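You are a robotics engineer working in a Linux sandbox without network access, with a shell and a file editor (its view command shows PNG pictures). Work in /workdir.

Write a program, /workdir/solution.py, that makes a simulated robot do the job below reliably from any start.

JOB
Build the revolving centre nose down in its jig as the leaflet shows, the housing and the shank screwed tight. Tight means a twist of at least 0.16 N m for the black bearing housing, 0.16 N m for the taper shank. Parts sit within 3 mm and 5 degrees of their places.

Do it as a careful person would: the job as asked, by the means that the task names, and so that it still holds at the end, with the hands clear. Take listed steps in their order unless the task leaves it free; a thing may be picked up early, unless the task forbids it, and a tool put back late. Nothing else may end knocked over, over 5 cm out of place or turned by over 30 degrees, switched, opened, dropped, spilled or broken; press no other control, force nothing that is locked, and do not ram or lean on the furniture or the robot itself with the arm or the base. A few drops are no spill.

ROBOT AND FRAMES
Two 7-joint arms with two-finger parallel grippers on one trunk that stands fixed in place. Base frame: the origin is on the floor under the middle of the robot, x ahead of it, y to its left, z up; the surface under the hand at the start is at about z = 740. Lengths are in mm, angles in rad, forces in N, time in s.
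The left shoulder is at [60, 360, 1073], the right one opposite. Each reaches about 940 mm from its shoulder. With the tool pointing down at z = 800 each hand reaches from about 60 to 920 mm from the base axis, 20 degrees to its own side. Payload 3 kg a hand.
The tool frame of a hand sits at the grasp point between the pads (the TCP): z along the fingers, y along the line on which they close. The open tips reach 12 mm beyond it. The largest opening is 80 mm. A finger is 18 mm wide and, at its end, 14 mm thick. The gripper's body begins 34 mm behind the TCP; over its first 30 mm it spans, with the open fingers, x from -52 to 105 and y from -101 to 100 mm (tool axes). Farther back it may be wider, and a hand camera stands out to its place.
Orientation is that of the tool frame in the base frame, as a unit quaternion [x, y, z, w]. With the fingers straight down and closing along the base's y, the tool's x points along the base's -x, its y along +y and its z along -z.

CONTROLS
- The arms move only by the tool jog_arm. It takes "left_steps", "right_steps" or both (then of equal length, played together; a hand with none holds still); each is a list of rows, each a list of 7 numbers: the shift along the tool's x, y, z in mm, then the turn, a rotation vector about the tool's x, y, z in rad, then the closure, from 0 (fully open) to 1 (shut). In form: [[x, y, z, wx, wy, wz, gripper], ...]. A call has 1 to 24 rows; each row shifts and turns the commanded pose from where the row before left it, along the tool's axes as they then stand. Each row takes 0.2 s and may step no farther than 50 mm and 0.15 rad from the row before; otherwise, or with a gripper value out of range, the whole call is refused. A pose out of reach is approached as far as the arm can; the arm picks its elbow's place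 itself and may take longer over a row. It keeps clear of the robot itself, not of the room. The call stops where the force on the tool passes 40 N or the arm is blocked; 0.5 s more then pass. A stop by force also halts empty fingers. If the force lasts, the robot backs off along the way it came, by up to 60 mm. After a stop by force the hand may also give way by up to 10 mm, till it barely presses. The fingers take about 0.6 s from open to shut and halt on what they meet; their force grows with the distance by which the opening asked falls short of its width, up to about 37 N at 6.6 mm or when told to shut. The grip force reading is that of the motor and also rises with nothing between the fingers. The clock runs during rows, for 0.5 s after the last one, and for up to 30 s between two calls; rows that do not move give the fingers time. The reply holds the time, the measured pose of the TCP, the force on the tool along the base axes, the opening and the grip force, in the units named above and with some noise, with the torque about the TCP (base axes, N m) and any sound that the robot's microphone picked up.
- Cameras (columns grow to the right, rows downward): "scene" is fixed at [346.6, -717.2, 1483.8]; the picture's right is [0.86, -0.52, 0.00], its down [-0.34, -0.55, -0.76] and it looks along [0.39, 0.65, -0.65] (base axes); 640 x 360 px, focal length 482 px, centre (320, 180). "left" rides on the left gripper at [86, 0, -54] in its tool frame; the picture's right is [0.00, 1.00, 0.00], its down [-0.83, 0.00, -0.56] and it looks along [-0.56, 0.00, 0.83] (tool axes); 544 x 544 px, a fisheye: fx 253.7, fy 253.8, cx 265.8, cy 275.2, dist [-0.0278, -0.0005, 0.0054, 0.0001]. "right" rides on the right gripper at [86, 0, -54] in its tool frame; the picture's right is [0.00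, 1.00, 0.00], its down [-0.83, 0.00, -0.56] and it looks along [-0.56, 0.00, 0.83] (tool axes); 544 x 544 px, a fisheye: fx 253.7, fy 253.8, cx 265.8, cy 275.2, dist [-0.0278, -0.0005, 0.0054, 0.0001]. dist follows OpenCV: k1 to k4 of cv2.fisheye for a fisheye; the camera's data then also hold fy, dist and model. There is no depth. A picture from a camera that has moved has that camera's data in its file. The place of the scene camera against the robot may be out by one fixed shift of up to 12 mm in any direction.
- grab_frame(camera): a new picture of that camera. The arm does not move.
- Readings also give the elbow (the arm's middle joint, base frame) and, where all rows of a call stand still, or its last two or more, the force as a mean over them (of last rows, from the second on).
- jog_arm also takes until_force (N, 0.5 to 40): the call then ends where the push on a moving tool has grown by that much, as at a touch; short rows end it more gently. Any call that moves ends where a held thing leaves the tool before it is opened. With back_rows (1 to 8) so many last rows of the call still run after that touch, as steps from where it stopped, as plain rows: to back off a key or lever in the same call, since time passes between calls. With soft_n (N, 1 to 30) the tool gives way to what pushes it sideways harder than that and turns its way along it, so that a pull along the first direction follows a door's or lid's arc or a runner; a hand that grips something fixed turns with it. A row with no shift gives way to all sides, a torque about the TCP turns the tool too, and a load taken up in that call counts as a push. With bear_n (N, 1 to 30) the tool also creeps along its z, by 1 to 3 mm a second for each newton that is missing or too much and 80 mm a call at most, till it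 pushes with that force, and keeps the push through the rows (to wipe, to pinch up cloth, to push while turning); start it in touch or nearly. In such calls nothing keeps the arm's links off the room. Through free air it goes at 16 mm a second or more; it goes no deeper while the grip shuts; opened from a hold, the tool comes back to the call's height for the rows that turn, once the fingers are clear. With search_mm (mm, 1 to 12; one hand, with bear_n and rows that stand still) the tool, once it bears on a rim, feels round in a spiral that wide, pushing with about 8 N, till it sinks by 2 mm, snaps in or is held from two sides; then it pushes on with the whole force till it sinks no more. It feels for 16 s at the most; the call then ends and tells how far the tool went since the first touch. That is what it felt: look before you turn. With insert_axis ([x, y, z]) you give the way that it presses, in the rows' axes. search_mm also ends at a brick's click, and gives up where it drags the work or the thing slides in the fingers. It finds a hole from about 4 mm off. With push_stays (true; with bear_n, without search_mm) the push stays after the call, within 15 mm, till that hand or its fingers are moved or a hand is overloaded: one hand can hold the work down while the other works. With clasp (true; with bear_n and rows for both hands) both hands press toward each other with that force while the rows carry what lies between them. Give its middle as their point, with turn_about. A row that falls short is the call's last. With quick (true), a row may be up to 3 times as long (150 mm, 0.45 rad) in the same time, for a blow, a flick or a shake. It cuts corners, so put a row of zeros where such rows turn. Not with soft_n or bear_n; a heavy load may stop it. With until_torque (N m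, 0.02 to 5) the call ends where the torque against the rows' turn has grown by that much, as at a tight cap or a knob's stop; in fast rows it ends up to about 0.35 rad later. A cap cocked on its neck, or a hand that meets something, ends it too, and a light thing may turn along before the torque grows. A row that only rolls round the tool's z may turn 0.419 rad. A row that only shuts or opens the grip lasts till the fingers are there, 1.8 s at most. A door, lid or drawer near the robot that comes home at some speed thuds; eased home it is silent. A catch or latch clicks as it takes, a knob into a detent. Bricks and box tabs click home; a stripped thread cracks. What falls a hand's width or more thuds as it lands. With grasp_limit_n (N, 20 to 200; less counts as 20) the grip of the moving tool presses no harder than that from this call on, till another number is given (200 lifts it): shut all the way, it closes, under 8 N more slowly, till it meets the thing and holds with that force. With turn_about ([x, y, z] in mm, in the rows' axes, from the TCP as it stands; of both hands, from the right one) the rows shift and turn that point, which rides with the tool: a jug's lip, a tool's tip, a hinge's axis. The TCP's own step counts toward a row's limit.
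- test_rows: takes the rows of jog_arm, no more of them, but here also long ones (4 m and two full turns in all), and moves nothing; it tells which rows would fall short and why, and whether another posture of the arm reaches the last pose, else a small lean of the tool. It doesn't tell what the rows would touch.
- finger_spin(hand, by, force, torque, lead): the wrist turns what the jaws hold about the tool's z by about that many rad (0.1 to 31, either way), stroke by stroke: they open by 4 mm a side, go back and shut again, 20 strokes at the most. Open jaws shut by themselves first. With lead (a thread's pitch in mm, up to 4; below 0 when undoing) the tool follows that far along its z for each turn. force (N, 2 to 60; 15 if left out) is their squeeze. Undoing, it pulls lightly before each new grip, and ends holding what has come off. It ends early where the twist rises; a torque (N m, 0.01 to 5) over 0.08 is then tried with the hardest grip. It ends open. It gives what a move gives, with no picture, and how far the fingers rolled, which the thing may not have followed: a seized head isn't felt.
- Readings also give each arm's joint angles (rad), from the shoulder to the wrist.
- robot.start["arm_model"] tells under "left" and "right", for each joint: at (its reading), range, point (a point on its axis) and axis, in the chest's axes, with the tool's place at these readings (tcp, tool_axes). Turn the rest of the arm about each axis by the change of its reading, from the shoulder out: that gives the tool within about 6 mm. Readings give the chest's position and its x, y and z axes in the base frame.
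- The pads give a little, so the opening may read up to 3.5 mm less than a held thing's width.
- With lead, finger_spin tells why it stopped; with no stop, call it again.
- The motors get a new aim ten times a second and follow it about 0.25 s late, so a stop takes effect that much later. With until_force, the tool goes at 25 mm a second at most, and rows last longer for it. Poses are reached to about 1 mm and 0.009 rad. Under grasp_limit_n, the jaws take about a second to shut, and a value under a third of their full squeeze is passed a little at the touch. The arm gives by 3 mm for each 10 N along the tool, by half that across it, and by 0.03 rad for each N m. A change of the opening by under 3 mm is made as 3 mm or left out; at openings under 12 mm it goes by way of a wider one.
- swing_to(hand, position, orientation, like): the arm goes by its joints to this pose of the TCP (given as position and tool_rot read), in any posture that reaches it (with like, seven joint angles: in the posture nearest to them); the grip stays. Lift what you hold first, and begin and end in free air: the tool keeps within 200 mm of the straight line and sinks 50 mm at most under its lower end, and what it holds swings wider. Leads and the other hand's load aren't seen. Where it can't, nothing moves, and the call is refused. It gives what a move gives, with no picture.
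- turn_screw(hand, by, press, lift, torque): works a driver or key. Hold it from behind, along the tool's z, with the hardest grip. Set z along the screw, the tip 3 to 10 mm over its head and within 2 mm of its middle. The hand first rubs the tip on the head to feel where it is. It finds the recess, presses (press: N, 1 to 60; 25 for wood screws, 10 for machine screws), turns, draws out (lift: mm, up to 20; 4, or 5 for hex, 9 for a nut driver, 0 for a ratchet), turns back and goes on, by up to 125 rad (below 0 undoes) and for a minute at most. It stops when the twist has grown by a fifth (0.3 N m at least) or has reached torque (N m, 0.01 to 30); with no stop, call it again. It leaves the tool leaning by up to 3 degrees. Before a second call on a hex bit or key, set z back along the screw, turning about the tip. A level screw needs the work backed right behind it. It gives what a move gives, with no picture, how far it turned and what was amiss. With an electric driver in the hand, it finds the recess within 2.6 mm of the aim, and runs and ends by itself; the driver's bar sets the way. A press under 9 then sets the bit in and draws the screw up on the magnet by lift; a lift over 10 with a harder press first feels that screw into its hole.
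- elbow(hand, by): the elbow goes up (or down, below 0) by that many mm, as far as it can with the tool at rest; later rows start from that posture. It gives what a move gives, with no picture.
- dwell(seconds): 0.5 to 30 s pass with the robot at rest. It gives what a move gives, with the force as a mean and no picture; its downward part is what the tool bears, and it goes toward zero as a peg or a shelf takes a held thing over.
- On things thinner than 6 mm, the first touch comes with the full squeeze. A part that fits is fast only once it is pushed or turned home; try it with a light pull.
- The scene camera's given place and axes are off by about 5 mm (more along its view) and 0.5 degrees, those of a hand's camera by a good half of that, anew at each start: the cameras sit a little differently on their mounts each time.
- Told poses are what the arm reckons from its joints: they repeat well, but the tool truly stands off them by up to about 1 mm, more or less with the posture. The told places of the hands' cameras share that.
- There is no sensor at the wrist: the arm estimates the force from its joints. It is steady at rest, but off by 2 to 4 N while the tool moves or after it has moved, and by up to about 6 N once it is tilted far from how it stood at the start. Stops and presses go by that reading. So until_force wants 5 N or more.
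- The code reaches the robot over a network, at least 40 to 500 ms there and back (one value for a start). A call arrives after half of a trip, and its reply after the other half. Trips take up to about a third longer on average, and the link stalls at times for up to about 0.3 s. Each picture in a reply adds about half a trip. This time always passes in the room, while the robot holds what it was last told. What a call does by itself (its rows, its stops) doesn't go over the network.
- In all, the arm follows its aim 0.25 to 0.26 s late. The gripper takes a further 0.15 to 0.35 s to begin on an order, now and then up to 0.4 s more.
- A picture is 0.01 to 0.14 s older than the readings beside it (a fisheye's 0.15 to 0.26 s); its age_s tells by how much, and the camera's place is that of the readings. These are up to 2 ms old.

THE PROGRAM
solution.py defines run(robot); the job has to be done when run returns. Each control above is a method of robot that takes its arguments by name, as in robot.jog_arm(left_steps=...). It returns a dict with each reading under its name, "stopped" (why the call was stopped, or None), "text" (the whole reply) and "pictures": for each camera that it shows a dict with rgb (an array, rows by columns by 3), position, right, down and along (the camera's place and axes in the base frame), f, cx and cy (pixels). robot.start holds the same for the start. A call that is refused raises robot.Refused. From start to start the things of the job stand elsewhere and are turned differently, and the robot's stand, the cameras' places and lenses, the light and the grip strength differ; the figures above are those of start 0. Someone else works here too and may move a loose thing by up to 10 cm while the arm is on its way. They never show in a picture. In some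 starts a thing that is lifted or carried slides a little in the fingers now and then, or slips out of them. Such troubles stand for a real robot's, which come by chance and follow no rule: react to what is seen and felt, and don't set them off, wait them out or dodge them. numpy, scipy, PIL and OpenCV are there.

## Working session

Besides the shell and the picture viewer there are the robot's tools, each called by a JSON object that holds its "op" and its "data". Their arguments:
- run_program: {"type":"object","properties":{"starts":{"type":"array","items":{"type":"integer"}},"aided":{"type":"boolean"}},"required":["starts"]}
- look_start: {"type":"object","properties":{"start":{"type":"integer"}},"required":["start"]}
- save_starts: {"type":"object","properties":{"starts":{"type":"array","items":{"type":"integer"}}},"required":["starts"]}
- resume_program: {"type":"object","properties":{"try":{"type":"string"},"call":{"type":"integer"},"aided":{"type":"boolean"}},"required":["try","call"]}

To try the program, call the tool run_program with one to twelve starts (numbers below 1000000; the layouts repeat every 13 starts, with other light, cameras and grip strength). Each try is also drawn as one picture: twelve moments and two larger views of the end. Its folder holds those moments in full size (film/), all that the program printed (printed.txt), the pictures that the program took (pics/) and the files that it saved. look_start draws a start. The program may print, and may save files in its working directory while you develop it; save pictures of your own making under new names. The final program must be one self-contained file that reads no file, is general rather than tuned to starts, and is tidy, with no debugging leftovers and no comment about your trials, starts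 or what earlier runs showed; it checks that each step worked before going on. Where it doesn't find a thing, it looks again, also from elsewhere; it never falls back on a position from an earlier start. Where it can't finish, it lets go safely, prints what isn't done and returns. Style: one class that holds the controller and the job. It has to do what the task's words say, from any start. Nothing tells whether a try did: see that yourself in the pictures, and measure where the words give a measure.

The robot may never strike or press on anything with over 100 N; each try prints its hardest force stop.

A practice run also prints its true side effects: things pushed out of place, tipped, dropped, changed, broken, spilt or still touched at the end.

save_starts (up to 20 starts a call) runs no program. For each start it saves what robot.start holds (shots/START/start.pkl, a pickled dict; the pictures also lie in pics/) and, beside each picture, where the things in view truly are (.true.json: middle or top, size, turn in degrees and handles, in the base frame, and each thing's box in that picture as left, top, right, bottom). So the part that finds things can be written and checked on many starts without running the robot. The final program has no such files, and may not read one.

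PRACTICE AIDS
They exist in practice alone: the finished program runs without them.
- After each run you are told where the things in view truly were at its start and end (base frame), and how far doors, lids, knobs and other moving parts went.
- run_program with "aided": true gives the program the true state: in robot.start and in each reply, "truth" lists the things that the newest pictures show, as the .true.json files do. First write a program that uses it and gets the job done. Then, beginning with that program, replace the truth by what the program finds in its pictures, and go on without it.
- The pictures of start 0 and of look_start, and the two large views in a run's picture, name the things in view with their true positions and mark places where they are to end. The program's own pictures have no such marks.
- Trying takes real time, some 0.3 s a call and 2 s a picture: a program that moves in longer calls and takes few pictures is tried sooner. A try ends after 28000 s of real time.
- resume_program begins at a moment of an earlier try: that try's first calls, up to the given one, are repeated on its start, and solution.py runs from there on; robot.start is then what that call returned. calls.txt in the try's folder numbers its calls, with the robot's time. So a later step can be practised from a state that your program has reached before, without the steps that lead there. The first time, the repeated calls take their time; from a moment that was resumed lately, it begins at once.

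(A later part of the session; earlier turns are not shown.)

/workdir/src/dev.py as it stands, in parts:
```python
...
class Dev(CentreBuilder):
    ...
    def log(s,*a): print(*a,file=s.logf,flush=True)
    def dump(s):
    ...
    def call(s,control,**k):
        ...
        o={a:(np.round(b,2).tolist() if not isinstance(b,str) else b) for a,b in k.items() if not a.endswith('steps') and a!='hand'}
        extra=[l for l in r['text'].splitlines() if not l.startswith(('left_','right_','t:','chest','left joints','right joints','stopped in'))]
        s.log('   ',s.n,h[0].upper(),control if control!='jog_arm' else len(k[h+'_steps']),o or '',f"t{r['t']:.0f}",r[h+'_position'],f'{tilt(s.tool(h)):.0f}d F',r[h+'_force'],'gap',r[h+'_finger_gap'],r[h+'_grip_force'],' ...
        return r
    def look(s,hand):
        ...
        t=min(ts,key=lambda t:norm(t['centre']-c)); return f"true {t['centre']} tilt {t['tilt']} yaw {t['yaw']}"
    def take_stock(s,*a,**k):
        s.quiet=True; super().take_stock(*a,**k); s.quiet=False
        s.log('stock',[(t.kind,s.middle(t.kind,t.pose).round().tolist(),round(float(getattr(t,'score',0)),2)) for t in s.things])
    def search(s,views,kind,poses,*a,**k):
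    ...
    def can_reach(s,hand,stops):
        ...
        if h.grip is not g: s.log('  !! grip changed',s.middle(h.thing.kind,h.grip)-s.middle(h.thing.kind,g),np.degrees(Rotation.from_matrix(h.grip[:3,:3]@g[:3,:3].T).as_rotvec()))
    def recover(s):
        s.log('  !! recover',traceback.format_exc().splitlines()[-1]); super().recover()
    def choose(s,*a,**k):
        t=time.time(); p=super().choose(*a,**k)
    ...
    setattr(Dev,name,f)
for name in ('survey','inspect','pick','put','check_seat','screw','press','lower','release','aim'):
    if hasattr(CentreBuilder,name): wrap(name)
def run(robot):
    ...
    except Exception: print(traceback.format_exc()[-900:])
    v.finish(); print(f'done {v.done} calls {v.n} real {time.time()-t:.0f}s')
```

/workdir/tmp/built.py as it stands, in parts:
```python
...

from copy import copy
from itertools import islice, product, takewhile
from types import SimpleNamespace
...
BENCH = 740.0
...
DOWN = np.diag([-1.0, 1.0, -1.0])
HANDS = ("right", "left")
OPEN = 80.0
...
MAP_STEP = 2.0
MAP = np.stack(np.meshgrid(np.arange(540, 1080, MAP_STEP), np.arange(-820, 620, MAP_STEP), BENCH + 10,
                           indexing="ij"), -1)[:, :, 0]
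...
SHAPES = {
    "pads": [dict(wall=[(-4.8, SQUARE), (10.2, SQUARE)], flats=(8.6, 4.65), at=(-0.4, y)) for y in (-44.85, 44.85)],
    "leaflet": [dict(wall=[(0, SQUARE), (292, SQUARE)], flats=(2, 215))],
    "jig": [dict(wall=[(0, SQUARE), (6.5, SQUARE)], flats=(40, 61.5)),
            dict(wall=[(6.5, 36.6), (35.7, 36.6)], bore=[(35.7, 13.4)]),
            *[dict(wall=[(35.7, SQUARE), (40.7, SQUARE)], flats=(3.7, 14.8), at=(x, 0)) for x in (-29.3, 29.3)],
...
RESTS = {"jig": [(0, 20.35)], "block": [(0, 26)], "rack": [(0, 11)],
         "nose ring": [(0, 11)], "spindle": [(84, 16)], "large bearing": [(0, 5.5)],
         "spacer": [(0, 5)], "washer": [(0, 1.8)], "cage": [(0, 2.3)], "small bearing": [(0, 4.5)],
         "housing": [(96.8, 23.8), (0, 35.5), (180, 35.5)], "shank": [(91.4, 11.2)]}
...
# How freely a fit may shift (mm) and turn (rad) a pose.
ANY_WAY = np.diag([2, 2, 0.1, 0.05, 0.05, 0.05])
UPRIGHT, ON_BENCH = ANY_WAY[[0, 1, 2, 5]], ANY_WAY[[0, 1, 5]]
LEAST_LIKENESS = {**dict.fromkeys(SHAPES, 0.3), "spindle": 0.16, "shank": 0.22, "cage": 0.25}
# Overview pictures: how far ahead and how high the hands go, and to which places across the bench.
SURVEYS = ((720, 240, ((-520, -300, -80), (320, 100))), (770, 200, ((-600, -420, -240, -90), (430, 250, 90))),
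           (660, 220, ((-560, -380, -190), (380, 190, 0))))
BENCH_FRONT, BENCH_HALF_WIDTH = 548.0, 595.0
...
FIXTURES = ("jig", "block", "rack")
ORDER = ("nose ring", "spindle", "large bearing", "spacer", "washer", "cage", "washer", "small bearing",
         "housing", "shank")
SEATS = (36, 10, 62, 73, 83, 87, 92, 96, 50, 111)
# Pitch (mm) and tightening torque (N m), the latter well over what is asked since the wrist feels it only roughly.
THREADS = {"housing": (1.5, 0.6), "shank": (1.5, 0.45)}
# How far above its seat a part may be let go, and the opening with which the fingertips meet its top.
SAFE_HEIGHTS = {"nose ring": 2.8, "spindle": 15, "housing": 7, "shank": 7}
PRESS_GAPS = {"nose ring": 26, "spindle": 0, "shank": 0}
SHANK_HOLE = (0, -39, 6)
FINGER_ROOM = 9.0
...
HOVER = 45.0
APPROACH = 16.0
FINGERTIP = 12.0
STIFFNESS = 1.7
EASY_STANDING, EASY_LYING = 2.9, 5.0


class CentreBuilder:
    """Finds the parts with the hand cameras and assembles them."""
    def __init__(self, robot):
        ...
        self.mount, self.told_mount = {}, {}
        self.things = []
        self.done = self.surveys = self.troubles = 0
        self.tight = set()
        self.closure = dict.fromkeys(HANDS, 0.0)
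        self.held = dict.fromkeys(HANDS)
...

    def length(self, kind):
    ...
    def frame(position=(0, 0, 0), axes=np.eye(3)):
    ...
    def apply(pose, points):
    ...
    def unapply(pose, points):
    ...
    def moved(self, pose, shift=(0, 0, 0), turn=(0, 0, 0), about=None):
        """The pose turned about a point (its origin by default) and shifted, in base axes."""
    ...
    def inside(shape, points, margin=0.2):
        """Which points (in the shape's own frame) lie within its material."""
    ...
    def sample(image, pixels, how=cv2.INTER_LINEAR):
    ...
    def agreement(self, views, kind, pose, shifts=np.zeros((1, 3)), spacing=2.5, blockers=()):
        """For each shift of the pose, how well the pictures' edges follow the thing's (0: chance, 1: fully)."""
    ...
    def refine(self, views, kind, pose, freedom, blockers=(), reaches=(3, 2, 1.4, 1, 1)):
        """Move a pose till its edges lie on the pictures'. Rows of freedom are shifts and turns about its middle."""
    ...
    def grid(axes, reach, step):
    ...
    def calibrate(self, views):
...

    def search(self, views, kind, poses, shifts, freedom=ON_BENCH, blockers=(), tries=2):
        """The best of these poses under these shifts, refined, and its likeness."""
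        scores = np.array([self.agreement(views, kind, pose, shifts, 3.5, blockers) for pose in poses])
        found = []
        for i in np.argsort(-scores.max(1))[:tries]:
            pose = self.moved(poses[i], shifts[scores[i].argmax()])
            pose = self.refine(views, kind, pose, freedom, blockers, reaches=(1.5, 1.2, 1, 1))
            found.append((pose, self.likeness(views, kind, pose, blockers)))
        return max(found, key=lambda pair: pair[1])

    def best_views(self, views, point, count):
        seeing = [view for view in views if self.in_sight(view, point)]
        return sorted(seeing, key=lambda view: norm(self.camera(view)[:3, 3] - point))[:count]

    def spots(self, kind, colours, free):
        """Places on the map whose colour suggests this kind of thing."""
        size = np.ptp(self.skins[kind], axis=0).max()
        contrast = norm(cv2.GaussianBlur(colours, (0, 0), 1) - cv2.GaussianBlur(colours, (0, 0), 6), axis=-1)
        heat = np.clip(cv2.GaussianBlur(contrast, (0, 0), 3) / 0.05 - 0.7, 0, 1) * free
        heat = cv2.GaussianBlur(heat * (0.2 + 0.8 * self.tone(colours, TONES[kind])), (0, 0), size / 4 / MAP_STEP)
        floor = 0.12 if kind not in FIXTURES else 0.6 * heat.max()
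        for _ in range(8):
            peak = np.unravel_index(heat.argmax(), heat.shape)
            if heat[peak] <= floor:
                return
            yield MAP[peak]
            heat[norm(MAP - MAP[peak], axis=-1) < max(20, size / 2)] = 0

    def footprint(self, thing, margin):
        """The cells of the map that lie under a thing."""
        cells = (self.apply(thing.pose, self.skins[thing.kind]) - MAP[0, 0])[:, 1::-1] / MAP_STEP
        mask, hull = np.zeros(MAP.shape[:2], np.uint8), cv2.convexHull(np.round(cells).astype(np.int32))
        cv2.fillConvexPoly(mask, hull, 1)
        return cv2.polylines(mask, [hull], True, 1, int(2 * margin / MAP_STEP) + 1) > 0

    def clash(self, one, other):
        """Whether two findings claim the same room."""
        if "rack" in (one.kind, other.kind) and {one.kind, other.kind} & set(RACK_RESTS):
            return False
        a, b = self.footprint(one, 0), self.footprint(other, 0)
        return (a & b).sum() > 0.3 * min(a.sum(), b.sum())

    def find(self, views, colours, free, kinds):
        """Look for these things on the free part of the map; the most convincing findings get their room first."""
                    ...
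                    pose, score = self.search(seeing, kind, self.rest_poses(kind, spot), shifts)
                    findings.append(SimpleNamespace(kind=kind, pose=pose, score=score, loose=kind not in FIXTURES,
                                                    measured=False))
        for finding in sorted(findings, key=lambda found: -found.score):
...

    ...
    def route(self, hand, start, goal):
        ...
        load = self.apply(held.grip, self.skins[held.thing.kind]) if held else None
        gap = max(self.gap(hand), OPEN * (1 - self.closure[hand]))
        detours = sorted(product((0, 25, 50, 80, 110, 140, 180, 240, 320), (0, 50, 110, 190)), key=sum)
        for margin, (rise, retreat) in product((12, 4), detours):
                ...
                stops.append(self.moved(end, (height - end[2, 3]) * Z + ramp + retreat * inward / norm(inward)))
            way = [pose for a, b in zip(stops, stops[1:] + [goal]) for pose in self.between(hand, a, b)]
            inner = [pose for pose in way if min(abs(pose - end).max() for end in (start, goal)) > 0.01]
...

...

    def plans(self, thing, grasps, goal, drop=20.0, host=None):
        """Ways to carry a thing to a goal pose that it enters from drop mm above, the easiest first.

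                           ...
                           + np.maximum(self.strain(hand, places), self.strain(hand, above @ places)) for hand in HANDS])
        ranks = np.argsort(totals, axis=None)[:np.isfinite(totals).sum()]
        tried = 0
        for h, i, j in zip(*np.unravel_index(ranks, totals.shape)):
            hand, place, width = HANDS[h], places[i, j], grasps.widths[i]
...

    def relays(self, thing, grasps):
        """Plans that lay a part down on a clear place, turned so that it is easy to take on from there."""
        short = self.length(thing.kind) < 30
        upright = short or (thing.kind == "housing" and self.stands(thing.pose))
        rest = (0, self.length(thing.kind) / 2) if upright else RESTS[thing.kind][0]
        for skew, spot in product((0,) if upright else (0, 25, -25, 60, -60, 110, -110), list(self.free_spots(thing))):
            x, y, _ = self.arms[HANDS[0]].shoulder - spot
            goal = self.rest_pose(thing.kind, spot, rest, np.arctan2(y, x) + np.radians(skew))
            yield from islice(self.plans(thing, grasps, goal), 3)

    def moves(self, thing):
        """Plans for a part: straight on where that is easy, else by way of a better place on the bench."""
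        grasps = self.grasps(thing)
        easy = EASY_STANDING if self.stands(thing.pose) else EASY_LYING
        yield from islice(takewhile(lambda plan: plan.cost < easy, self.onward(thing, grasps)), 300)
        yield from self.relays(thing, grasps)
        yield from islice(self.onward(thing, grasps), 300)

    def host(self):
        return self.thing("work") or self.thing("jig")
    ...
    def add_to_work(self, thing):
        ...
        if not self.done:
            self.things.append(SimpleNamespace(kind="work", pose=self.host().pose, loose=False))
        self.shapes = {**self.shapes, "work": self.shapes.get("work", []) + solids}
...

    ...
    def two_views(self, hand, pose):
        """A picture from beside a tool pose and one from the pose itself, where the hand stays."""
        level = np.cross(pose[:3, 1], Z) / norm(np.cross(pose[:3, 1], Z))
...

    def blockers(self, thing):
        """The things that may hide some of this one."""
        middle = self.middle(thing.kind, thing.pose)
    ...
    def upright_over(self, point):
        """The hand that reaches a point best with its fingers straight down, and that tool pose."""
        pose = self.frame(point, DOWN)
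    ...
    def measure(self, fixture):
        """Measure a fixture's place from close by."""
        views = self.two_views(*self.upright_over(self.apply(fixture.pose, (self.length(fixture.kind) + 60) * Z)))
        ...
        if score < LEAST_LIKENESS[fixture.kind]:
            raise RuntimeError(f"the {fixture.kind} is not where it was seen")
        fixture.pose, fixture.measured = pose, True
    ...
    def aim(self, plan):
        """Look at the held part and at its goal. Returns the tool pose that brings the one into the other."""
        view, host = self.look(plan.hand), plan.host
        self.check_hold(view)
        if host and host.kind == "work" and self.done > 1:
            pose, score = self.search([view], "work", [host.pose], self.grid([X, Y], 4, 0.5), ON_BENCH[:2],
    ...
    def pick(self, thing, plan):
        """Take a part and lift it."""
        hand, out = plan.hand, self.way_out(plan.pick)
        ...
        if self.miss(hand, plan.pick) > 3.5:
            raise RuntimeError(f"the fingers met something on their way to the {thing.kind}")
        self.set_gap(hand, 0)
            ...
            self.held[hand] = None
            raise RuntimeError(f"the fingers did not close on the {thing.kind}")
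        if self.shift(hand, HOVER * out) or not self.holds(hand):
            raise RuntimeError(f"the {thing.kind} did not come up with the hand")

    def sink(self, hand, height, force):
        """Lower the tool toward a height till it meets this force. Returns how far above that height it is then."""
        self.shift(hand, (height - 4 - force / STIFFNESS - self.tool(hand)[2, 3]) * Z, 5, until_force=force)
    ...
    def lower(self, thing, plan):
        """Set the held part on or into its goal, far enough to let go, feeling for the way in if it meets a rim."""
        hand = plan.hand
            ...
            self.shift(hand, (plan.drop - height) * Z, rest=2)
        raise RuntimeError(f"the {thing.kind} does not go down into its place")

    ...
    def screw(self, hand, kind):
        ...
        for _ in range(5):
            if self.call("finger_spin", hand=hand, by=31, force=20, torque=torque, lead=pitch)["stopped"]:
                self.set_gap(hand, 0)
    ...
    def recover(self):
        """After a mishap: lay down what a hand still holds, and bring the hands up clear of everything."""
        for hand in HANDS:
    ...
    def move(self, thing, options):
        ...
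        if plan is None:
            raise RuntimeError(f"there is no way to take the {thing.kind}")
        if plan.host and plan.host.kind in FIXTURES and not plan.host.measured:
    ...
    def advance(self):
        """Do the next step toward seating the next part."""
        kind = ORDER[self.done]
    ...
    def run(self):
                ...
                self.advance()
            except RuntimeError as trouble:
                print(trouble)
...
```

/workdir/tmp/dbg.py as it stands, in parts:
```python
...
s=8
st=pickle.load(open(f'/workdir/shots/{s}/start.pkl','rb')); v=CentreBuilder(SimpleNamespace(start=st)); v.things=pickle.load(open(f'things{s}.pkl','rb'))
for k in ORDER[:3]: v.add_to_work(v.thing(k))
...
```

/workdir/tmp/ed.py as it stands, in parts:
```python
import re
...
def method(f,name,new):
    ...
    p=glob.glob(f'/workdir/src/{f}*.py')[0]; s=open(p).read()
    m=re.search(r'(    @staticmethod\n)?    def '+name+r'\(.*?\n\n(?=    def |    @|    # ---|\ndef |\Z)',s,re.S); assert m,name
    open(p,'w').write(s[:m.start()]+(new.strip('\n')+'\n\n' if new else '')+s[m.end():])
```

```bash
cd /workdir/tmp && cp -r ../src /workdir/tmp/src_v1 && cat > e2.py <<'E'
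from ed import *
sub('00','from copy import copy\nfrom itertools import islice, product, takewhile','from collections import Counter\nfrom copy import copy\nfrom itertools import chain, islice, product, takewhile')
sub('00','''# Pitch (mm) and tightening torque (N m), the latter well over what is asked since the wrist feels it only roughly.
THREADS = {"housing": (1.5, 0.6), "shank": (1.5, 0.45)}
''','''SEAT_TOLERANCE = 2.0
PUSH_FITS = ("large bearing", "small bearing")
# Torques (N m) to tighten with and to test with; they are well over what is asked since the arm feels them roughly.
THREADS = {"housing": (0.6, 0.4), "shank": (0.45, 0.24)}
PITCH = 1.5
''')
sub('00','FINGERTIP = 12.0','FINGERTIP = 12.7')
sub('00','EASY_STANDING, EASY_LYING = 2.9, 5.0\n','EASY_STANDING, EASY_LYING = 2.9, 5.0\nSTEPS_PER_PART = 14\n')
sub('00','''        self.things = []
        self.done = self.surveys = self.troubles = 0
        self.tight = set()
''','''        self.things, self.urgent, self.astray = [], [], {}
        self.done = self.surveys = 0
        self.beyond_help = False
''')
sub('40','for pose in self.between(hand, a, b)]','for pose in self.between(hand, a, b, stride)]')
sub('40','''        gap = max(self.gap(hand), OPEN * (1 - self.closure[hand]))
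''','''        gap, stride = max(self.gap(hand), OPEN * (1 - self.closure[hand])), 22 if held else 35
''')
method('30','search','''
    def search(self, views, kind, poses, shifts, freedom=ON_BENCH, blockers=(), tries=2):
        """The best of these poses under these shifts (one set for all or one for each), refined, and its likeness."""
        shifts = np.broadcast_to(shifts, (len(poses), *np.shape(shifts)[-2:]))
        scores = np.array([self.agreement(views, kind, *pair, 3.5, blockers) for pair in zip(poses, shifts)])
        found = []
        for i in np.argsort(-scores.max(1))[:tries]:
            pose = self.moved(poses[i], shifts[i, scores[i].argmax()])
            pose = self.refine(views, kind, pose, freedom, blockers, reaches=(1.5, 1.2, 1, 1))
            found.append((pose, self.likeness(views, kind, pose, blockers)))
        return max(found, key=lambda pair: pair[1])

    def relief(self, skip=None):
        """The heights of the known things over the map."""
        heights, levels = np.zeros(MAP.shape[:2], np.float32), np.arange(1.0, 130)
        for thing in self.things:
            if thing is not skip:
                cells = self.footprint(thing, 0)
                columns = MAP[cells][:, None] * (1, 1, 0) + np.outer(BENCH + levels, Z)
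                solid = self.inside(self.shapes[thing.kind], self.unapply(thing.pose, columns))
                heights[cells] = np.maximum(heights[cells], (solid * (levels + 0.7)).max(1))
        return BENCH + cv2.erode(heights, np.ones((3, 3)))

    def search_tumbled(self, views, kind, spot, relief, step, blockers=()):
        """Look near a spot for a part that may have come to rest in any attitude, on or against anything."""
        pitch = 15 if self.length(kind) < 30 else 8
        tilts = {"nose ring": range(0, 181, pitch)}.get(kind, range(0, 91, pitch))
        if self.length(kind) > 30:
            tilts = (0, 180, *(RESTS[kind][0][0] + pitch * np.arange(-4, 5)))
        poses = [self.rest_pose(kind, spot, (tilt, 15), yaw) for tilt in tilts
                 for yaw in np.linspace(0, 2 * np.pi, int(360 / pitch * np.sin(np.radians(tilt))) + 1, endpoint=False)]
        level, shifts = self.grid([X, Y], 10 * step, step), []
        for pose in poses:
            points = self.apply(pose, self.skins[kind][::len(self.skins[kind]) // 100 + 1]) + level[:, None]
            ground = self.sample(relief, (points - MAP[0, 0])[..., 1::-1] / MAP_STEP, cv2.INTER_NEAREST)
            shifts.append(level + np.outer((np.maximum(ground, BENCH) - points[..., 2]).max(1), Z))
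        pose, _ = self.search(views, kind, poses, shifts, FREE, blockers, tries=5)
        spins = np.radians(range(0, 180, 6) if "flats" in SHAPES[kind][0] else [0])
        return self.search(views, kind, [pose @ self.frame(axes=self.turn(Z * spin)) for spin in spins],
                           self.grid([X, Y, Z], 1, 0.5), FREE, blockers)
''')
sub('00','''ANY_WAY = np.diag([2, 2, 0.1, 0.05, 0.05, 0.05])
UPRIGHT, ON_BENCH = ANY_WAY[[0, 1, 2, 5]], ANY_WAY[[0, 1, 5]]
''','''FREE, LEANING = np.diag([2, 2, 1, 0.1, 0.1, 0.1]), np.diag([2, 2, 0.1, 0.05, 0.05, 0.05])
UPRIGHT, ON_BENCH = LEANING[[0, 1, 2, 5]], LEANING[[0, 1, 5]]
''')
sub('30','''                    findings.append(SimpleNamespace(kind=kind, pose=pose, score=score, loose=kind not in FIXTURES,
                                                    measured=False))''','''                    findings.append(self.finding(kind, pose, score))''')
sub('30','''    def find(self, views''','''    @staticmethod
    def finding(kind, pose, score=1.0, tumbled=False):
        return SimpleNamespace(kind=kind, pose=pose, score=score, tumbled=tumbled, measured=False)

    def find(self, views''')
method('30','take_stock','''
    def missing(self):
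        """The fixtures and the parts still to be fitted whose places aren't known."""
        return Counter(FIXTURES + ORDER[self.done:]) - Counter(thing.kind for thing in self.things)

    def take_stock(self, views):
        """Find missing things that lie in their usual ways. Returns the bench's colours and its free cells."""
        colours = self.bench_map(views)
        pose = None if self.thing("leaflet") else self.find_leaflet(colours)
        if pose is not None:
            self.things.append(self.finding("leaflet", pose))
        colours -= cv2.resize(median_filter(colours[2::5, 2::5], (21, 21, 1)), colours.shape[1::-1])
        free = MAP[..., 0] > BENCH_FRONT
        for thing in self.things:
            free &= ~self.footprint(thing, 10)
            if thing.kind == "leaflet":
                depth, side, _ = np.moveaxis(self.unapply(thing.pose, MAP), -1, 0)
                free &= (depth < 0) | (abs(side) > 215 + depth / 2)
        for group in (("jig",), ("block", "rack"), ("housing", "nose ring", "large bearing"), ("spindle", "shank"),
                      ("washer", "small bearing", "spacer", "cage")):
            wanted = self.missing() - Counter(list(self.astray))
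            self.find(views, colours, free, [kind for kind in wanted.elements() if kind in group])
            if self.thing("jig"):
                free &= abs(MAP[..., 1] - self.thing("jig").pose[1, 3]) < BENCH_HALF_WIDTH
        return colours, free

    def leads(self, views, colours, free, kind):
        """Where a part may have tumbled to, the likeliest place first."""
        spots = list(self.spots(kind, colours, free))
        if kind in self.astray:
            spots += list(self.astray[kind] + self.grid([X, Y], 38, 38))
            for fixture, xs, ys in (("jig", (-45, 0, 45), range(-76, 77, 38)), ("rack", (-18, 18), range(-95, 96, 38))):
                spots += [self.apply(self.thing(fixture).pose, (x, y, 0)) for x, y in product(xs, ys)]
        relief, leads = self.relief(), []
        for spot in spots:
            seeing = self.best_views(views, np.array([*spot[:2], BENCH + 10]), 3)
            if seeing:
                pose, score = self.search_tumbled(seeing, kind, spot, relief, 2.0)
                leads.append(self.finding(kind, pose, score, tumbled=True))
        while leads:
            best = max(leads, key=lambda lead: lead.score)
            leads = [lead for lead in leads if norm(self.middle(kind, lead.pose) - self.middle(kind, best.pose)) > 12]
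            yield best
''')
sub('50','self.things.append(SimpleNamespace(kind="work", pose=self.host().pose, loose=False))','self.things.append(self.finding("work", self.host().pose))')
sub('50','def plans(self, thing, grasps, goal, drop=20.0, host=None):','def plans(self, thing, grasps, goal, drop=28.0, host=None):')
method('50','onward','''
    def standing_up(self, thing, grasps):
        """Plans that stand the housing on the bench or the shank in the block, ready to be taken from above."""
        if thing.kind == "housing":
            for spot in islice(self.free_spots(thing), 3):
                yield from self.plans(thing, grasps, self.frame((*spot[:2], BENCH)))
        elif thing.kind == "shank":
            block = self.thing("block")
            yield from self.plans(thing, grasps, block.pose @ self.frame(SHANK_HOLE), 10 + APPROACH, block)

    def onward(self, thing, grasps):
        """Plans that bring a part to its seat, or that first stand it up if it has to be screwed in."""
        if thing.kind in THREADS and not self.stands(thing.pose):
            return self.standing_up(thing, grasps)
        drop = self.length(self.host().kind) - SEATS[self.done] + APPROACH
        return self.plans(thing, grasps, self.seat(), drop, self.host())
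''')
method('50','relays','''
    def relays(self, thing, grasps):
        """Plans that lay a part down on a clear place, turned so that it is easier to take on from there.

        A ring that can't be laid flat in one go is let down on one side of its rim, or else stood on edge.
        """
        kind, spots = thing.kind, list(self.free_spots(thing))
        if self.length(kind) < 30:
            attitudes = [(tilt, 0) for tilt in (0, 35, 93) if not tilt or np.cos(np.radians(tilt + 30)) > thing.pose[2, 2]]
        elif kind == "housing" and self.stands(thing.pose):
            attitudes = [(0, 0)]
        else:
            attitudes = [(RESTS[kind][0][0], skew) for skew in (0, 25, -25, 60, -60, 110, -110)]
        for (tilt, skew), spot in product(attitudes, spots):
            x, y, _ = self.arms[HANDS[0]].shoulder - spot
            goal = self.rest_pose(kind, spot, (tilt, 0), np.arctan2(y, x) + np.radians(skew))
            goal[2, 3] += BENCH - self.apply(goal, self.skins[kind])[:, 2].min()
            yield from islice(self.plans(thing, grasps, goal), 3)
''')
E
python3 e2.py
cat > ../src/60_job.py <<'E'
    # ------------------------------------------------------------------ looking

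    def overview(self):
        """Pictures of the whole bench, each time from other places."""
        ahead, height, sides = SURVEYS[self.surveys % len(SURVEYS)]
        self.surveys += 1
        views = []
        for hand, row in zip(HANDS, sides):
            self.set_gap(hand, OPEN)
            for y in row:
                self.travel(hand, self.frame((ahead, y, BENCH + height), DOWN))
                views.append(self.look(hand))
            if self.mount[hand] is self.told_mount[hand]:
                self.calibrate(views[-len(row):])
        return views

    def survey(self):
        """Find the fixtures and all loose parts, looking again from elsewhere as long as any is missing."""
        self.things = [thing for thing in self.things if thing.kind not in ORDER]
        self.urgent = []
        for _ in SURVEYS:
            views = self.overview()
            colours, free = self.take_stock(views)
            if all(map(self.thing, FIXTURES)):
                for kind in self.missing().elements():
                    self.follow_up(islice(self.leads(views, colours, free, kind), 3))
            if not self.missing():
                break
        self.astray = {kind: spot for kind, spot in self.astray.items() if kind in self.missing()}

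    def follow_up(self, leads):
        """Look closely where a part may be, till one of these places bears it out."""
        for lead in leads:
            viewpoint = self.viewpoint(lead)
            if viewpoint and self.locate(self.two_views(*viewpoint), lead) > 1.5 * LEAST_LIKENESS[lead.kind]:
                self.things.append(lead)
                return

    def viewpoint(self, thing):
        """A hand and a tool pose from which its camera has a close, clear view of a thing, or None."""
        middle, blockers = self.middle(thing.kind, thing.pose), self.blockers(thing)
        turns = Rotation.from_euler("ZY", list(product(range(0, 360, 30), range(-40, 41, 20))), degrees=True)
        poses = np.array([self.frame(middle + height * Z, turn @ DOWN)
                          for height in (65, 95, 135) for turn in turns.as_matrix()])
        costs = np.array([self.strain(hand, poses) + poses[:, 2, 3] / 30 for hand in HANDS])
        for h, i in self.cheapest(costs):
            eye = (poses[i] @ self.mount[HANDS[h]])[:3, 3]
            hidden = (self.hidden(self.shapes[kind], self.unapply(pose, [middle]), self.unapply(pose, eye))[0]
                      for kind, pose in blockers)
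            if not any(hidden) and not self.collides(HANDS[h], [poses[i]], OPEN, 12):
                return HANDS[h], poses[i]
        return None

    def two_views(self, hand, pose):
        """A picture from beside a tool pose and one from the pose itself, where the hand stays."""
        level = np.cross(pose[:3, 1], Z) / norm(np.cross(pose[:3, 1], Z))
        besides = (self.moved(pose, self.turn(Z * angle) @ level * 70 + rise * Z)
                   for rise in (0, 30, 70) for angle in np.radians([0, 45, -45, 90, -90, 135, -135, 180]))
        clear = (b for b in besides if self.slack(hand, b) > 3 and not self.collides(hand, [b], self.gap(hand), 12))
        views = []
        for stop in (*islice(clear, 1), pose):
            self.travel(hand, stop)
            views.append(self.look(hand))
        return views

    def blockers(self, thing):
        """The things that may hide some of this one."""
        middle = self.middle(thing.kind, thing.pose)
        return [(other.kind, other.pose) for other in self.things if other is not thing and other.kind != "leaflet"
                and norm(self.apply(other.pose, self.skins[other.kind]) - middle, axis=1).min() < 90]

    def upright_over(self, point):
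        """The hand that reaches a point best with its fingers straight down, and that tool pose."""
        pose = self.frame(point, DOWN)
        return max(HANDS, key=lambda hand: self.slack(hand, pose)), pose

    def measure(self, fixture):
        """Measure a fixture's place from close by."""
        hand, pose = self.upright_over(self.apply(fixture.pose, (self.length(fixture.kind) + 60) * Z))
        self.set_gap(hand, OPEN, wait=False)
        views = self.two_views(hand, pose)
        fixture.pose, score = self.search(views, fixture.kind, [fixture.pose], self.grid([X, Y], 8, 0.75), UPRIGHT)
        if score < LEAST_LIKENESS[fixture.kind]:
            self.forget(fixture)
            raise RuntimeError(f"the {fixture.kind} is not where it was seen")
        fixture.measured = True

    def locate(self, views, thing):
        """Correct a part's pose by close pictures. Returns how well they bear it out."""
        kind, spot, blockers = thing.kind, self.middle(thing.kind, thing.pose), self.blockers(thing)
        poses = self.rest_poses(kind, spot) + [thing.pose] * (not thing.tumbled)
        pose, _ = self.search(views, kind, poses, self.grid([X, Y], 22, 1.1), blockers=blockers, tries=4)
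        freedom = LEANING if 0.7 < pose[2, 2] < 0.99 else UPRIGHT
        thing.pose, score = self.search(views, kind, [pose], self.grid([X, Y], 3, 0.5), freedom, blockers)
        if thing.tumbled:
            pose, better = self.search_tumbled(views, kind, spot, self.relief(thing), 1.2, blockers)
            if better > 1.12 * score:
                thing.pose, score = pose, better
        return score

    def inspect(self, thing, plan):
        """Measure a part's pose from just above the planned grasp."""
        self.set_gap(plan.hand, plan.width + FINGER_ROOM, wait=False)
        views = self.two_views(plan.hand, self.moved(plan.pick, HOVER * self.way_out(plan.pick)))
        if self.locate(views, thing) < LEAST_LIKENESS[thing.kind]:
            self.lose(thing, thing.pose)
            raise RuntimeError(f"the {thing.kind} is not where it was seen")

    def check_hold(self, view):
        """See whether the held part has slid down or swung between the fingers, and if so, how it sits now."""
        held, tool = self.held[view.hand], view.tool
        kind, expected, closing = held.thing.kind, tool @ held.grip, tool[:3, 1]
        downs = -np.array([self.way_out(tool), tool[:3, :3] @ held.up])
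        swings = np.radians(np.arange(-24, 25, 3)) if abs(held.grip[2, 2]) < 0.99 else np.zeros(1)
        freedom = np.vstack([np.hstack([downs, 0 * downs]), np.r_[0, 0, 0, closing * swings.max() / 40]])
        pose, score = self.search([view], kind, [expected], self.grid(downs, 1, 0.5), freedom)
        swung = [self.moved(expected, turn=closing * angle, about=self.apply(tool, 5 * Z)) for angle in swings]
        other, better = self.search([view], kind, swung, self.grid(downs, 6, 0.7) + 5 * downs.sum(0), freedom)
        if better > score + 0.08:
            pose, score = other, better
        ends = np.outer((0, 1), Z * self.length(kind))
        if score > LEAST_LIKENESS[kind] and norm(self.apply(pose, ends) - self.apply(expected, ends), axis=1).max() > 2:
            held.grip = inv(tool) @ pose

    def aim(self, plan):
        """Look at the held part and at its goal. Returns the tool pose that brings the one into the other.

        One picture doesn't tell well enough how a small ring sits. If it has slid, it only goes on deeper.
        """
        view, host, held = self.look(plan.hand), plan.host, self.held[plan.hand]
        if self.length(held.thing.kind) > 20:
            self.check_hold(view)
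        if host and host.kind == "work" and self.done > 1:
            pose, score = self.search([view], "work", [host.pose], self.grid([X, Y], 4, 0.5), ON_BENCH[:2],
                                      [("jig", host.pose), (held.thing.kind, view.tool @ held.grip)])
            if score > 0.3:
                plan.goal = pose @ self.frame(SEATS[self.done] * Z, pose[:3, :3].T @ plan.goal[:3, :3])
        return plan.goal @ inv(held.grip)

    # ------------------------------------------------------------------ handling

    def choose(self, plans):
        """The first of these plans that the arm's joints allow, or None."""
        refused = []
        for plan in plans:
            turns = np.array([plan.pick[:3, :3], plan.place[:3, :3]])
            if not any(hand == plan.hand and abs(turns - other).max() < 0.2 for hand, other in refused):
                above = self.frame(plan.drop * Z) @ plan.place
                if self.can_reach(plan.hand, [self.frame(HOVER * Z) @ plan.pick, plan.pick, above, plan.place]):
                    return plan
                refused.append((plan.hand, turns))
        return None

    def holds(self, hand):
        held = self.held[hand]
        return bool(held) and -3.8 < self.gap(hand) - held.width < 2.5

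    def pick(self, thing, plan):
        """Take a part and lift it."""
        hand, out = plan.hand, self.way_out(plan.pick)
        self.set_gap(hand, plan.width + FINGER_ROOM, wait=False)
        self.travel(hand, self.moved(plan.pick, HOVER * out))
        self.go(hand, plan.pick, 5, until_force=8)
        if self.miss(hand, plan.pick) > 3.5:
            self.lose(thing, thing.pose)
            raise RuntimeError(f"the fingers met something on their way to the {thing.kind}")
        self.set_gap(hand, 0)
        tool = self.tool(hand)
        grip = inv(tool) @ thing.pose
        middle = self.middle(thing.kind, grip)
        centred = self.moved(grip, -middle[1] * Y, np.cross(Y, grip[:3, 2]) * grip[1, 2], middle)
        self.held[hand] = SimpleNamespace(thing=thing, grip=centred, width=plan.width, up=out @ tool[:3, :3])
        if not self.holds(hand):
            self.held[hand] = None
            self.lose(thing, thing.pose)
            raise RuntimeError(f"the fingers did not close on the {thing.kind}")
        in_host = norm((thing.pose - plan.goal)[:2, 3]) < 10
        if self.shift(hand, max(HOVER, plan.drop * in_host) * out) or not self.holds(hand):
            raise RuntimeError(f"the {thing.kind} did not come up with the hand")

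    def sink(self, hand, height, force):
        """Lower the tool toward a height till it meets this force. Returns how far above that height it is then."""
        self.shift(hand, (height - 4 - force / STIFFNESS - self.tool(hand)[2, 3]) * Z, 5, until_force=force)
        return self.tool(hand)[2, 3] - height

    def lower(self, thing, plan):
        """Set the held part on or into its goal, far enough to let go, feeling for the way in if it meets a rim."""
        hand, entered = plan.hand, plan.drop - APPROACH - 3.5
        safe = SAFE_HEIGHTS.get(thing.kind, entered) if plan.final else 4 if plan.host else APPROACH
        for width in (4, 5, 7):
            place = self.aim(plan)
            self.go(hand, self.frame((plan.drop - 8) * Z) @ place, 5)
            height = self.sink(hand, place[2, 3], 7) if self.holds(hand) else 0
            for _ in range(2):
                if safe < height < entered and self.holds(hand):
                    height = self.sink(hand, place[2, 3], 14)
                if height > safe and plan.host and self.holds(hand):
                    self.follow(hand, [], rest=2, bear_n=9, search_mm=width, insert_axis=(-place[2, :3]).tolist())
                    before, height = height, self.sink(hand, place[2, 3], 7) if self.holds(hand) else 0
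                    if height > before - 2:
                        break
            if height <= safe or not self.holds(hand):
                return
            self.shift(hand, (plan.drop - height) * Z, rest=2)
        raise RuntimeError(f"the {thing.kind} does not go down into its place")

    def let_go(self, hand, rise=HOVER):
        """Open the fingers a little and bring them up and away."""
        held = self.held[hand]
        self.set_gap(hand, max(held.width + FINGER_ROOM if held else 0, self.gap(hand) + 4))
        self.held[hand] = None
        self.shift(hand, max(rise, HOVER) * self.way_out(self.tool(hand)))

    def put(self, thing, plan):
        """Carry the held part to its goal and leave it there. Returns whether it was screwed tight."""
        hand = plan.hand
        self.travel(hand, self.frame(plan.drop * Z) @ plan.place)
        if self.holds(hand):
            self.lower(thing, plan)
        if not self.holds(hand) and not plan.final:
            raise RuntimeError(f"the {thing.kind} has slipped out of the fingers")
        tight = plan.final and thing.kind in THREADS and self.holds(hand) and self.screw(hand, thing.kind)
        thing.pose, thing.tumbled = plan.goal, self.length(thing.kind) < 30 and plan.goal[2, 2] < 0.99
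        self.let_go(hand, plan.drop)
        return tight

    def twist(self, hand, torque):
        """Turn the tool slowly onward. Returns whether it met this torque."""
        goal = self.tool(hand) @ self.frame(axes=self.turn(0.2 * Z))
        return "torque" in (self.go(hand, goal, turn=0.02, until_torque=torque) or "")

    def screw(self, hand, kind):
        """Turn the part between the fingers down its thread. Returns whether it then withstands the test torque."""
        torque, test = THREADS[kind]
        for _ in range(5):
            self.call("finger_spin", hand=hand, by=31, force=20, torque=torque, lead=PITCH)
            gap = self.gap(hand)
            for _ in range(2):
                self.set_gap(hand, 0)
                tight = self.twist(hand, test)
                self.set_gap(hand, gap)
                if not tight:
                    break
            else:
                return True
        return False

    def screw_again(self, thing, plan, height):
        """Take hold of a part that stands on its thread, undo it a little and screw it down anew."""
        hand, grasp = plan.hand, self.frame(height * Z) @ plan.place
        self.set_gap(hand, plan.width + 2 * FINGER_ROOM, wait=False)
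        self.travel(hand, self.frame(HOVER * Z) @ grasp)
        self.go(hand, grasp, 5, until_force=8)
        self.call("finger_spin", hand=hand, by=-6, force=30, torque=1, lead=-PITCH)
        self.set_gap(hand, 0)
        self.sink(hand, plan.place[2, 3], 10)
        tight = self.screw(hand, thing.kind)
        self.let_go(hand)
        return tight

    def press(self, kind, force, turn):
        """Push the next part down with the fingertips. Returns how far above its seat it stays."""
        top = self.apply(self.seat(), (self.length(kind) + FINGERTIP) * Z)
        clear = max(top[2], BENCH + self.length(self.host().kind) + FINGERTIP) + 22
        hand, above = self.upright_over((*top[:2], clear))
        above = self.moved(above, turn=turn * Z)
        self.set_gap(hand, PRESS_GAPS.get(kind, 19), wait=False)
        self.travel(hand, above)
        height = self.sink(hand, top[2], force)
        self.go(hand, above)
        return height

    def check_seat(self, thing, plan, tight):
        """Feel whether the part is home, and bring it home if it isn't."""
        kind, first = thing.kind, 28 if thing.kind in PUSH_FITS else 12
        for force, turn in ((first, 0), (28, 1), (34, -1), (37, 0)):
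            height = self.press(kind, force, turn)
            if height < -SEAT_TOLERANCE:
                self.lose(thing, self.seat())
                raise RuntimeError(f"the {kind} is not in its place")
            if height < SEAT_TOLERANCE and (tight or kind not in THREADS):
                return
            thing.pose = self.frame(height * Z) @ plan.goal
            if kind in THREADS:
                tight = self.screw_again(thing, plan, height)
        thing.tumbled, self.beyond_help = True, self.done > 1
        raise RuntimeError(f"the {kind} does not go home")

    def recover(self):
        """After a mishap: lay down what a hand still holds, and bring the hands up clear of everything."""
        for hand, held in self.held.items():
            if held and self.gap(hand) > 8:
                self.follow(hand, [], rest=3)
            if held and self.gap(hand) > 8 and self.closure[hand] == 1:
                self.lay_down(hand)
            if held:
                self.lose(held.thing, self.tool(hand))
            if held or self.tool(hand)[2, 3] < BENCH + 200:
                self.let_go(hand)

    def lay_down(self, hand):
        """Lower the held part till it rests: on a clear place if there is a way to one, else where it is."""
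        held, tool = self.held[hand], self.tool(hand)
        held.thing.pose = tool @ held.grip
        grasp = SimpleNamespace(tools=tool[None], widths=np.array([held.width]), costs=np.zeros(1),
                                clear={(other, 0): other == hand for other in HANDS})
        plan = self.choose(chain(self.relays(held.thing, grasp), self.standing_up(held.thing, grasp)))
        way = plan and self.route(hand, tool, self.frame(HOVER * Z) @ plan.place)
        if way:
            self.follow(hand, way, rest=2)
        self.sink(hand, BENCH + 2 * FINGERTIP - 4, 7)
        if way and plan.host:
            self.follow(hand, [], rest=2, bear_n=9, search_mm=6, insert_axis=(-plan.place[2, :3]).tolist())

    # ------------------------------------------------------------------ the job

    def take(self, thing, options):
        """Look closely at a part and pick it up for the best of its plans. Returns that plan."""
        plan = next(options(thing), None)
        if plan is None and self.viewpoint(thing):
            self.locate(self.two_views(*self.viewpoint(thing)), thing)
            plan = next(options(thing), None)
        if plan:
            if plan.host and plan.host.kind in FIXTURES and not plan.host.measured:
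                self.measure(plan.host)
            self.inspect(thing, plan)
            plan = self.choose(options(thing))
        if plan is None:
            self.lose(thing, thing.pose)
            raise RuntimeError(f"there is no way to take the {thing.kind}")
        self.pick(thing, plan)
        return plan

    def advance(self):
        """Do the next step toward seating the next part."""
        if self.missing():
            self.survey()
            if self.missing():
                self.beyond_help = self.fruitless
                self.fruitless = True
                raise RuntimeError("not found: " + ", ".join(self.missing()))
            self.urgent, self.fruitless = self.hemmed_in(), False
        if not self.thing("jig").measured:
            self.measure(self.thing("jig"))
        if self.urgent:
            thing = self.urgent.pop(0)
            self.put(thing, self.take(thing, lambda part: self.relays(part, self.grasps(part))))
            return
        thing = self.thing(ORDER[self.done])
        plan = self.take(thing, self.moves)
        tight = self.put(thing, plan)
        if plan.final:
            self.check_seat(thing, plan, tight)
            self.add_to_work(thing)

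    @staticmethod
    def attempt(step, *arguments):
        """Do a step and tell what went wrong, if anything did. Returns whether it worked."""
        try:
            step(*arguments)
        except Exception as trouble:
            print("trouble:", trouble)
            return False
        return True

    def run(self):
        steps = Counter()
        while self.done < len(ORDER) and steps[self.done] < STEPS_PER_PART and not self.beyond_help:
            steps[self.done] += 1
            if not self.attempt(self.advance):
                self.attempt(self.recover)
        for hand in HANDS:
            self.attempt(self.travel, hand, self.home(hand))
        if self.done < len(ORDER):
            print("not fitted:", ", ".join(ORDER[self.done:]))
        else:
            print("the centre is built; the housing and the shank are tight")


def run(robot):
    CentreBuilder(robot).run()
E
python3 - <<'E'
from ed import *
sub('00','self.beyond_help = False','self.fruitless = self.beyond_help = False')
sub('30','''    def missing(self):''','''    def lose(self, thing, near):
        """Note that a part has to be looked for anew, and near which pose it was last."""
        self.forget(thing)
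        self.astray[thing.kind] = near[:3, 3]

    def missing(self):''')
p='/workdir/src/dev.py'; s=open(p).read()
s=s.replace('''        s.quiet=True; super().take_stock(*a,**k); s.quiet=False
        s.log('stock',[(t.kind,s.middle(t.kind,t.pose).round().tolist(),round(float(getattr(t,'score',0)),2)) for t in s.things])''','''        s.quiet=True; r=super().take_stock(*a,**k); s.quiet=False
        s.log('stock',' '.join(f'{t.kind[:5]}{s.middle(t.kind,t.pose).round().astype(int)}{t.score:.2f}' for t in s.things),'missing',list(s.missing())); return r
    def leads(s,*a):
        t=time.time(); s.quiet=True; L=list(super().leads(*a)); s.quiet=False
        s.log('  !! leads',a[-1],f'{time.time()-t:.0f}s',' '.join(f'{s.middle(t.kind,t.pose).round().astype(int)}{tilt(t.pose):.0f}d {t.score:.2f}' for t in L[:4])); return iter(L)
    def attempt(s,step,*a):
        try: step(*a)
        except Exception as e:
            s.quiet=False; m=str(e)[:110] if isinstance(e,RuntimeError) else traceback.format_exc()[-700:]; print(f'[{s.n} d{s.done}]',m); s.log('  !! trouble',m); return False
        return True''')
s=s.replace('''    def recover(s):
        s.log('  !! recover',traceback.format_exc().splitlines()[-1]); super().recover()
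''','')
s=s.replace("'right joints','stopped in'))]","'right joints','stopped in','stops so far'))]").replace("' / '.join(extra) if o else '')","f\"Tz {r[h+'_ft_torque'][2]}\" if 'until_torque' in k else '',' / '.join(extra)[:200])")
s=s.replace("'lower','release','aim'","'lower','let_go','aim','recover','lay_down','screw_again','follow_up'")
open(p,'w').write(s)
E
cat > det.py <<'E'
from off import *
for s in [int(a) for a in sys.argv[1:]]:
    v,W,T=load(s,('survey',)); t=time.time()
    c,f=v.take_stock(W)
    o=f'{s} {time.time()-t:.0f}s '
    for th in v.things:
        m=v.middle(th.kind,th.pose)
        if th.kind in ORDER: o+=f"{th.kind[:4]} {min(norm(m-t['centre']) for k,t in T if k==th.kind):.0f} {th.score:.2f}|"
    print(o.replace('0.','.'),len(v.things),flush=True)
    for k in v.missing().elements():
        t=time.time(); L=list(v.leads(W,c,f,k)); print(k,f'{time.time()-t:.0f}s',[(v.middle(k,l.pose).round(),round(l.score,2)) for l in L[:4]],[t['centre'] for n,t in T if n==k]); v.things.append(L[0])
    pickle.dump(v.things,open(f'things{s}.pkl','wb'))
E
export OMP_NUM_THREADS=1; (python3 det.py 5 1 2 3 4 6 > d1.txt 2>&1 & python3 det.py 7 8 9 10 11 12 > d2.txt 2>&1; wait); cat d1.txt d2.txt
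```

```text
5 10s larg 2 .89|nose 1 .80|hous 2 .72|shan 1 .50|spin 2 .31|wash 2 .86|wash 2 .81|smal 3 .64|cage 2 .56| 13
spacer 4s [(array([ 803., -416.,  753.]), np.float64(0.36)), (array([950., -99., 754.]), np.float64(0.23)), (array([951., -87., 753.]), np.float64(0.2)), (array([947.,  -3., 754.]), np.float64(0.2))] [[666.0, -240.0, 745.0]]
1 12s larg 1 .89|nose 1 .78|hous 3 .62|shan 0 .45|spin 0 .39|wash 2 .87|wash 2 .86|spac 1 .79|smal 2 .66|cage 2 .47| 14
2 11s larg 1 .82|nose 2 .69|hous 0 .65|shan 5 .50|spin 1 .24|wash 1 .87|spac 1 .75|wash 1 .71|smal 1 .69|cage 1 .59| 14
3 10s larg 1 .85|nose 2 .70|hous 1 .60|shan 2 .55|spin 1 .40|wash 0 .85|wash 0 .80|spac 1 .69|smal 1 .66|cage 6 .42| 14
4 12s larg 1 .87|nose 1 .71|hous 2 .60|shan 1 .45|spin 2 .34|wash 3 .86|wash 4 .80|spac 4 .76|smal 2 .58|cage 2 .48| 14
6 13s larg 1 .86|nose 2 .76|hous 1 .74|shan 5 .52|spin 2 .23|wash 2 .88|wash 1 .87|spac 2 .76|smal 2 .65|cage 1 .48| 14
7 11s larg 2 .81|nose 3 .67|hous 2 .61|shan 9 .42|spin 2 .37|wash 3 .83|wash 3 .73|spac 2 .71|smal 2 .63|cage 3 .38| 14
8 11s larg 1 .85|hous 2 .73|nose 1 .71|shan 3 .45|spin 1 .28|wash 1 .84|wash 1 .81|spac 2 .77|smal 1 .52|cage 6 .50| 14
9 11s larg 2 .81|nose 2 .75|hous 2 .71|shan 4 .42|spin 2 .27|wash 1 .84|wash 1 .73|spac 1 .73|smal 2 .65|cage 6 .50| 14
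10 10s larg 1 .88|hous 1 .76|nose 2 .71|shan 2 .54|spin 2 .30|wash 1 .84|wash 1 .81|spac 2 .74|smal 1 .70|cage 3 .42| 14
11 10s larg 2 .82|nose 1 .75|hous 2 .52|shan 2 .43|spin 2 .19|spac 2 .85|wash 1 .84|wash 1 .84|smal 1 .65|cage 3 .45| 14
12 11s larg 1 .86|nose 1 .78|hous 3 .55|shan 3 .59|spin 1 .31|wash 1 .80|wash 3 .79|spac 1 .73|smal 3 .62|cage 13 .44| 14
```

```bash
cd /workdir/tmp && export OMP_NUM_THREADS=1 && python3 - <<'E'
from ed import *
sub('50','''        ranks = np.argsort(totals, axis=None)[:np.isfinite(totals).sum()]
        tried = 0
        for h, i, j in zip(*np.unravel_index(ranks, totals.shape)):''','''        tried = 0
        for h, i, j in self.cheapest(totals):''')
sub('50','''    def plans(self''','''    @staticmethod
    def cheapest(costs):
        """The indices of all finite costs, the lowest first."""
        return zip(*np.unravel_index(np.argsort(costs, axis=None)[:np.isfinite(costs).sum()], costs.shape))

    def plans(self''')
E
python3 - <<'E'
from off import *
v,W,T=load(5,('survey',)); c,f=v.take_stock(W)
p=np.array([666,-240,745.]); i=tuple(((p-MAP[0,0])[:2]/2).astype(int))
contrast = norm(cv2.GaussianBlur(c, (0, 0), 1) - cv2.GaussianBlur(c, (0, 0), 6), axis=-1)
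print(cv2.GaussianBlur(contrast,(0,0),3)[i],f[i],[s[:2] for s in v.spots('spacer',c,f)])
S=v.best_views(W,p,3); P,sc=v.search(S,'spacer',v.rest_poses('spacer',p),v.grid([X,Y],18,1.5)); print(P[:3,3],sc,v.agreement(S,'spacer',P))
im=np.clip(128+c*200,0,255).astype(np.uint8); h=np.clip(cv2.GaussianBlur(contrast,(0,0),3)*2000,0,255).astype(np.uint8)
top=np.hstack([draw(v,w,'spacer',P,240) for w in S])
cv2.imwrite('a.png',np.vstack([top,im,np.dstack([h,h,h*f])]))
E
```

```text
0.20939752 True [array([928.,  16.]), array([930.,  -4.]), array([932., -68.]), array([ 802., -416.]), array([932.,  36.]), array([934., -88.]), array([934., -48.]), array([934., -24.])]
[ 665.35 -238.49  740.  ] 0.7913302421105569 [0.79]
```

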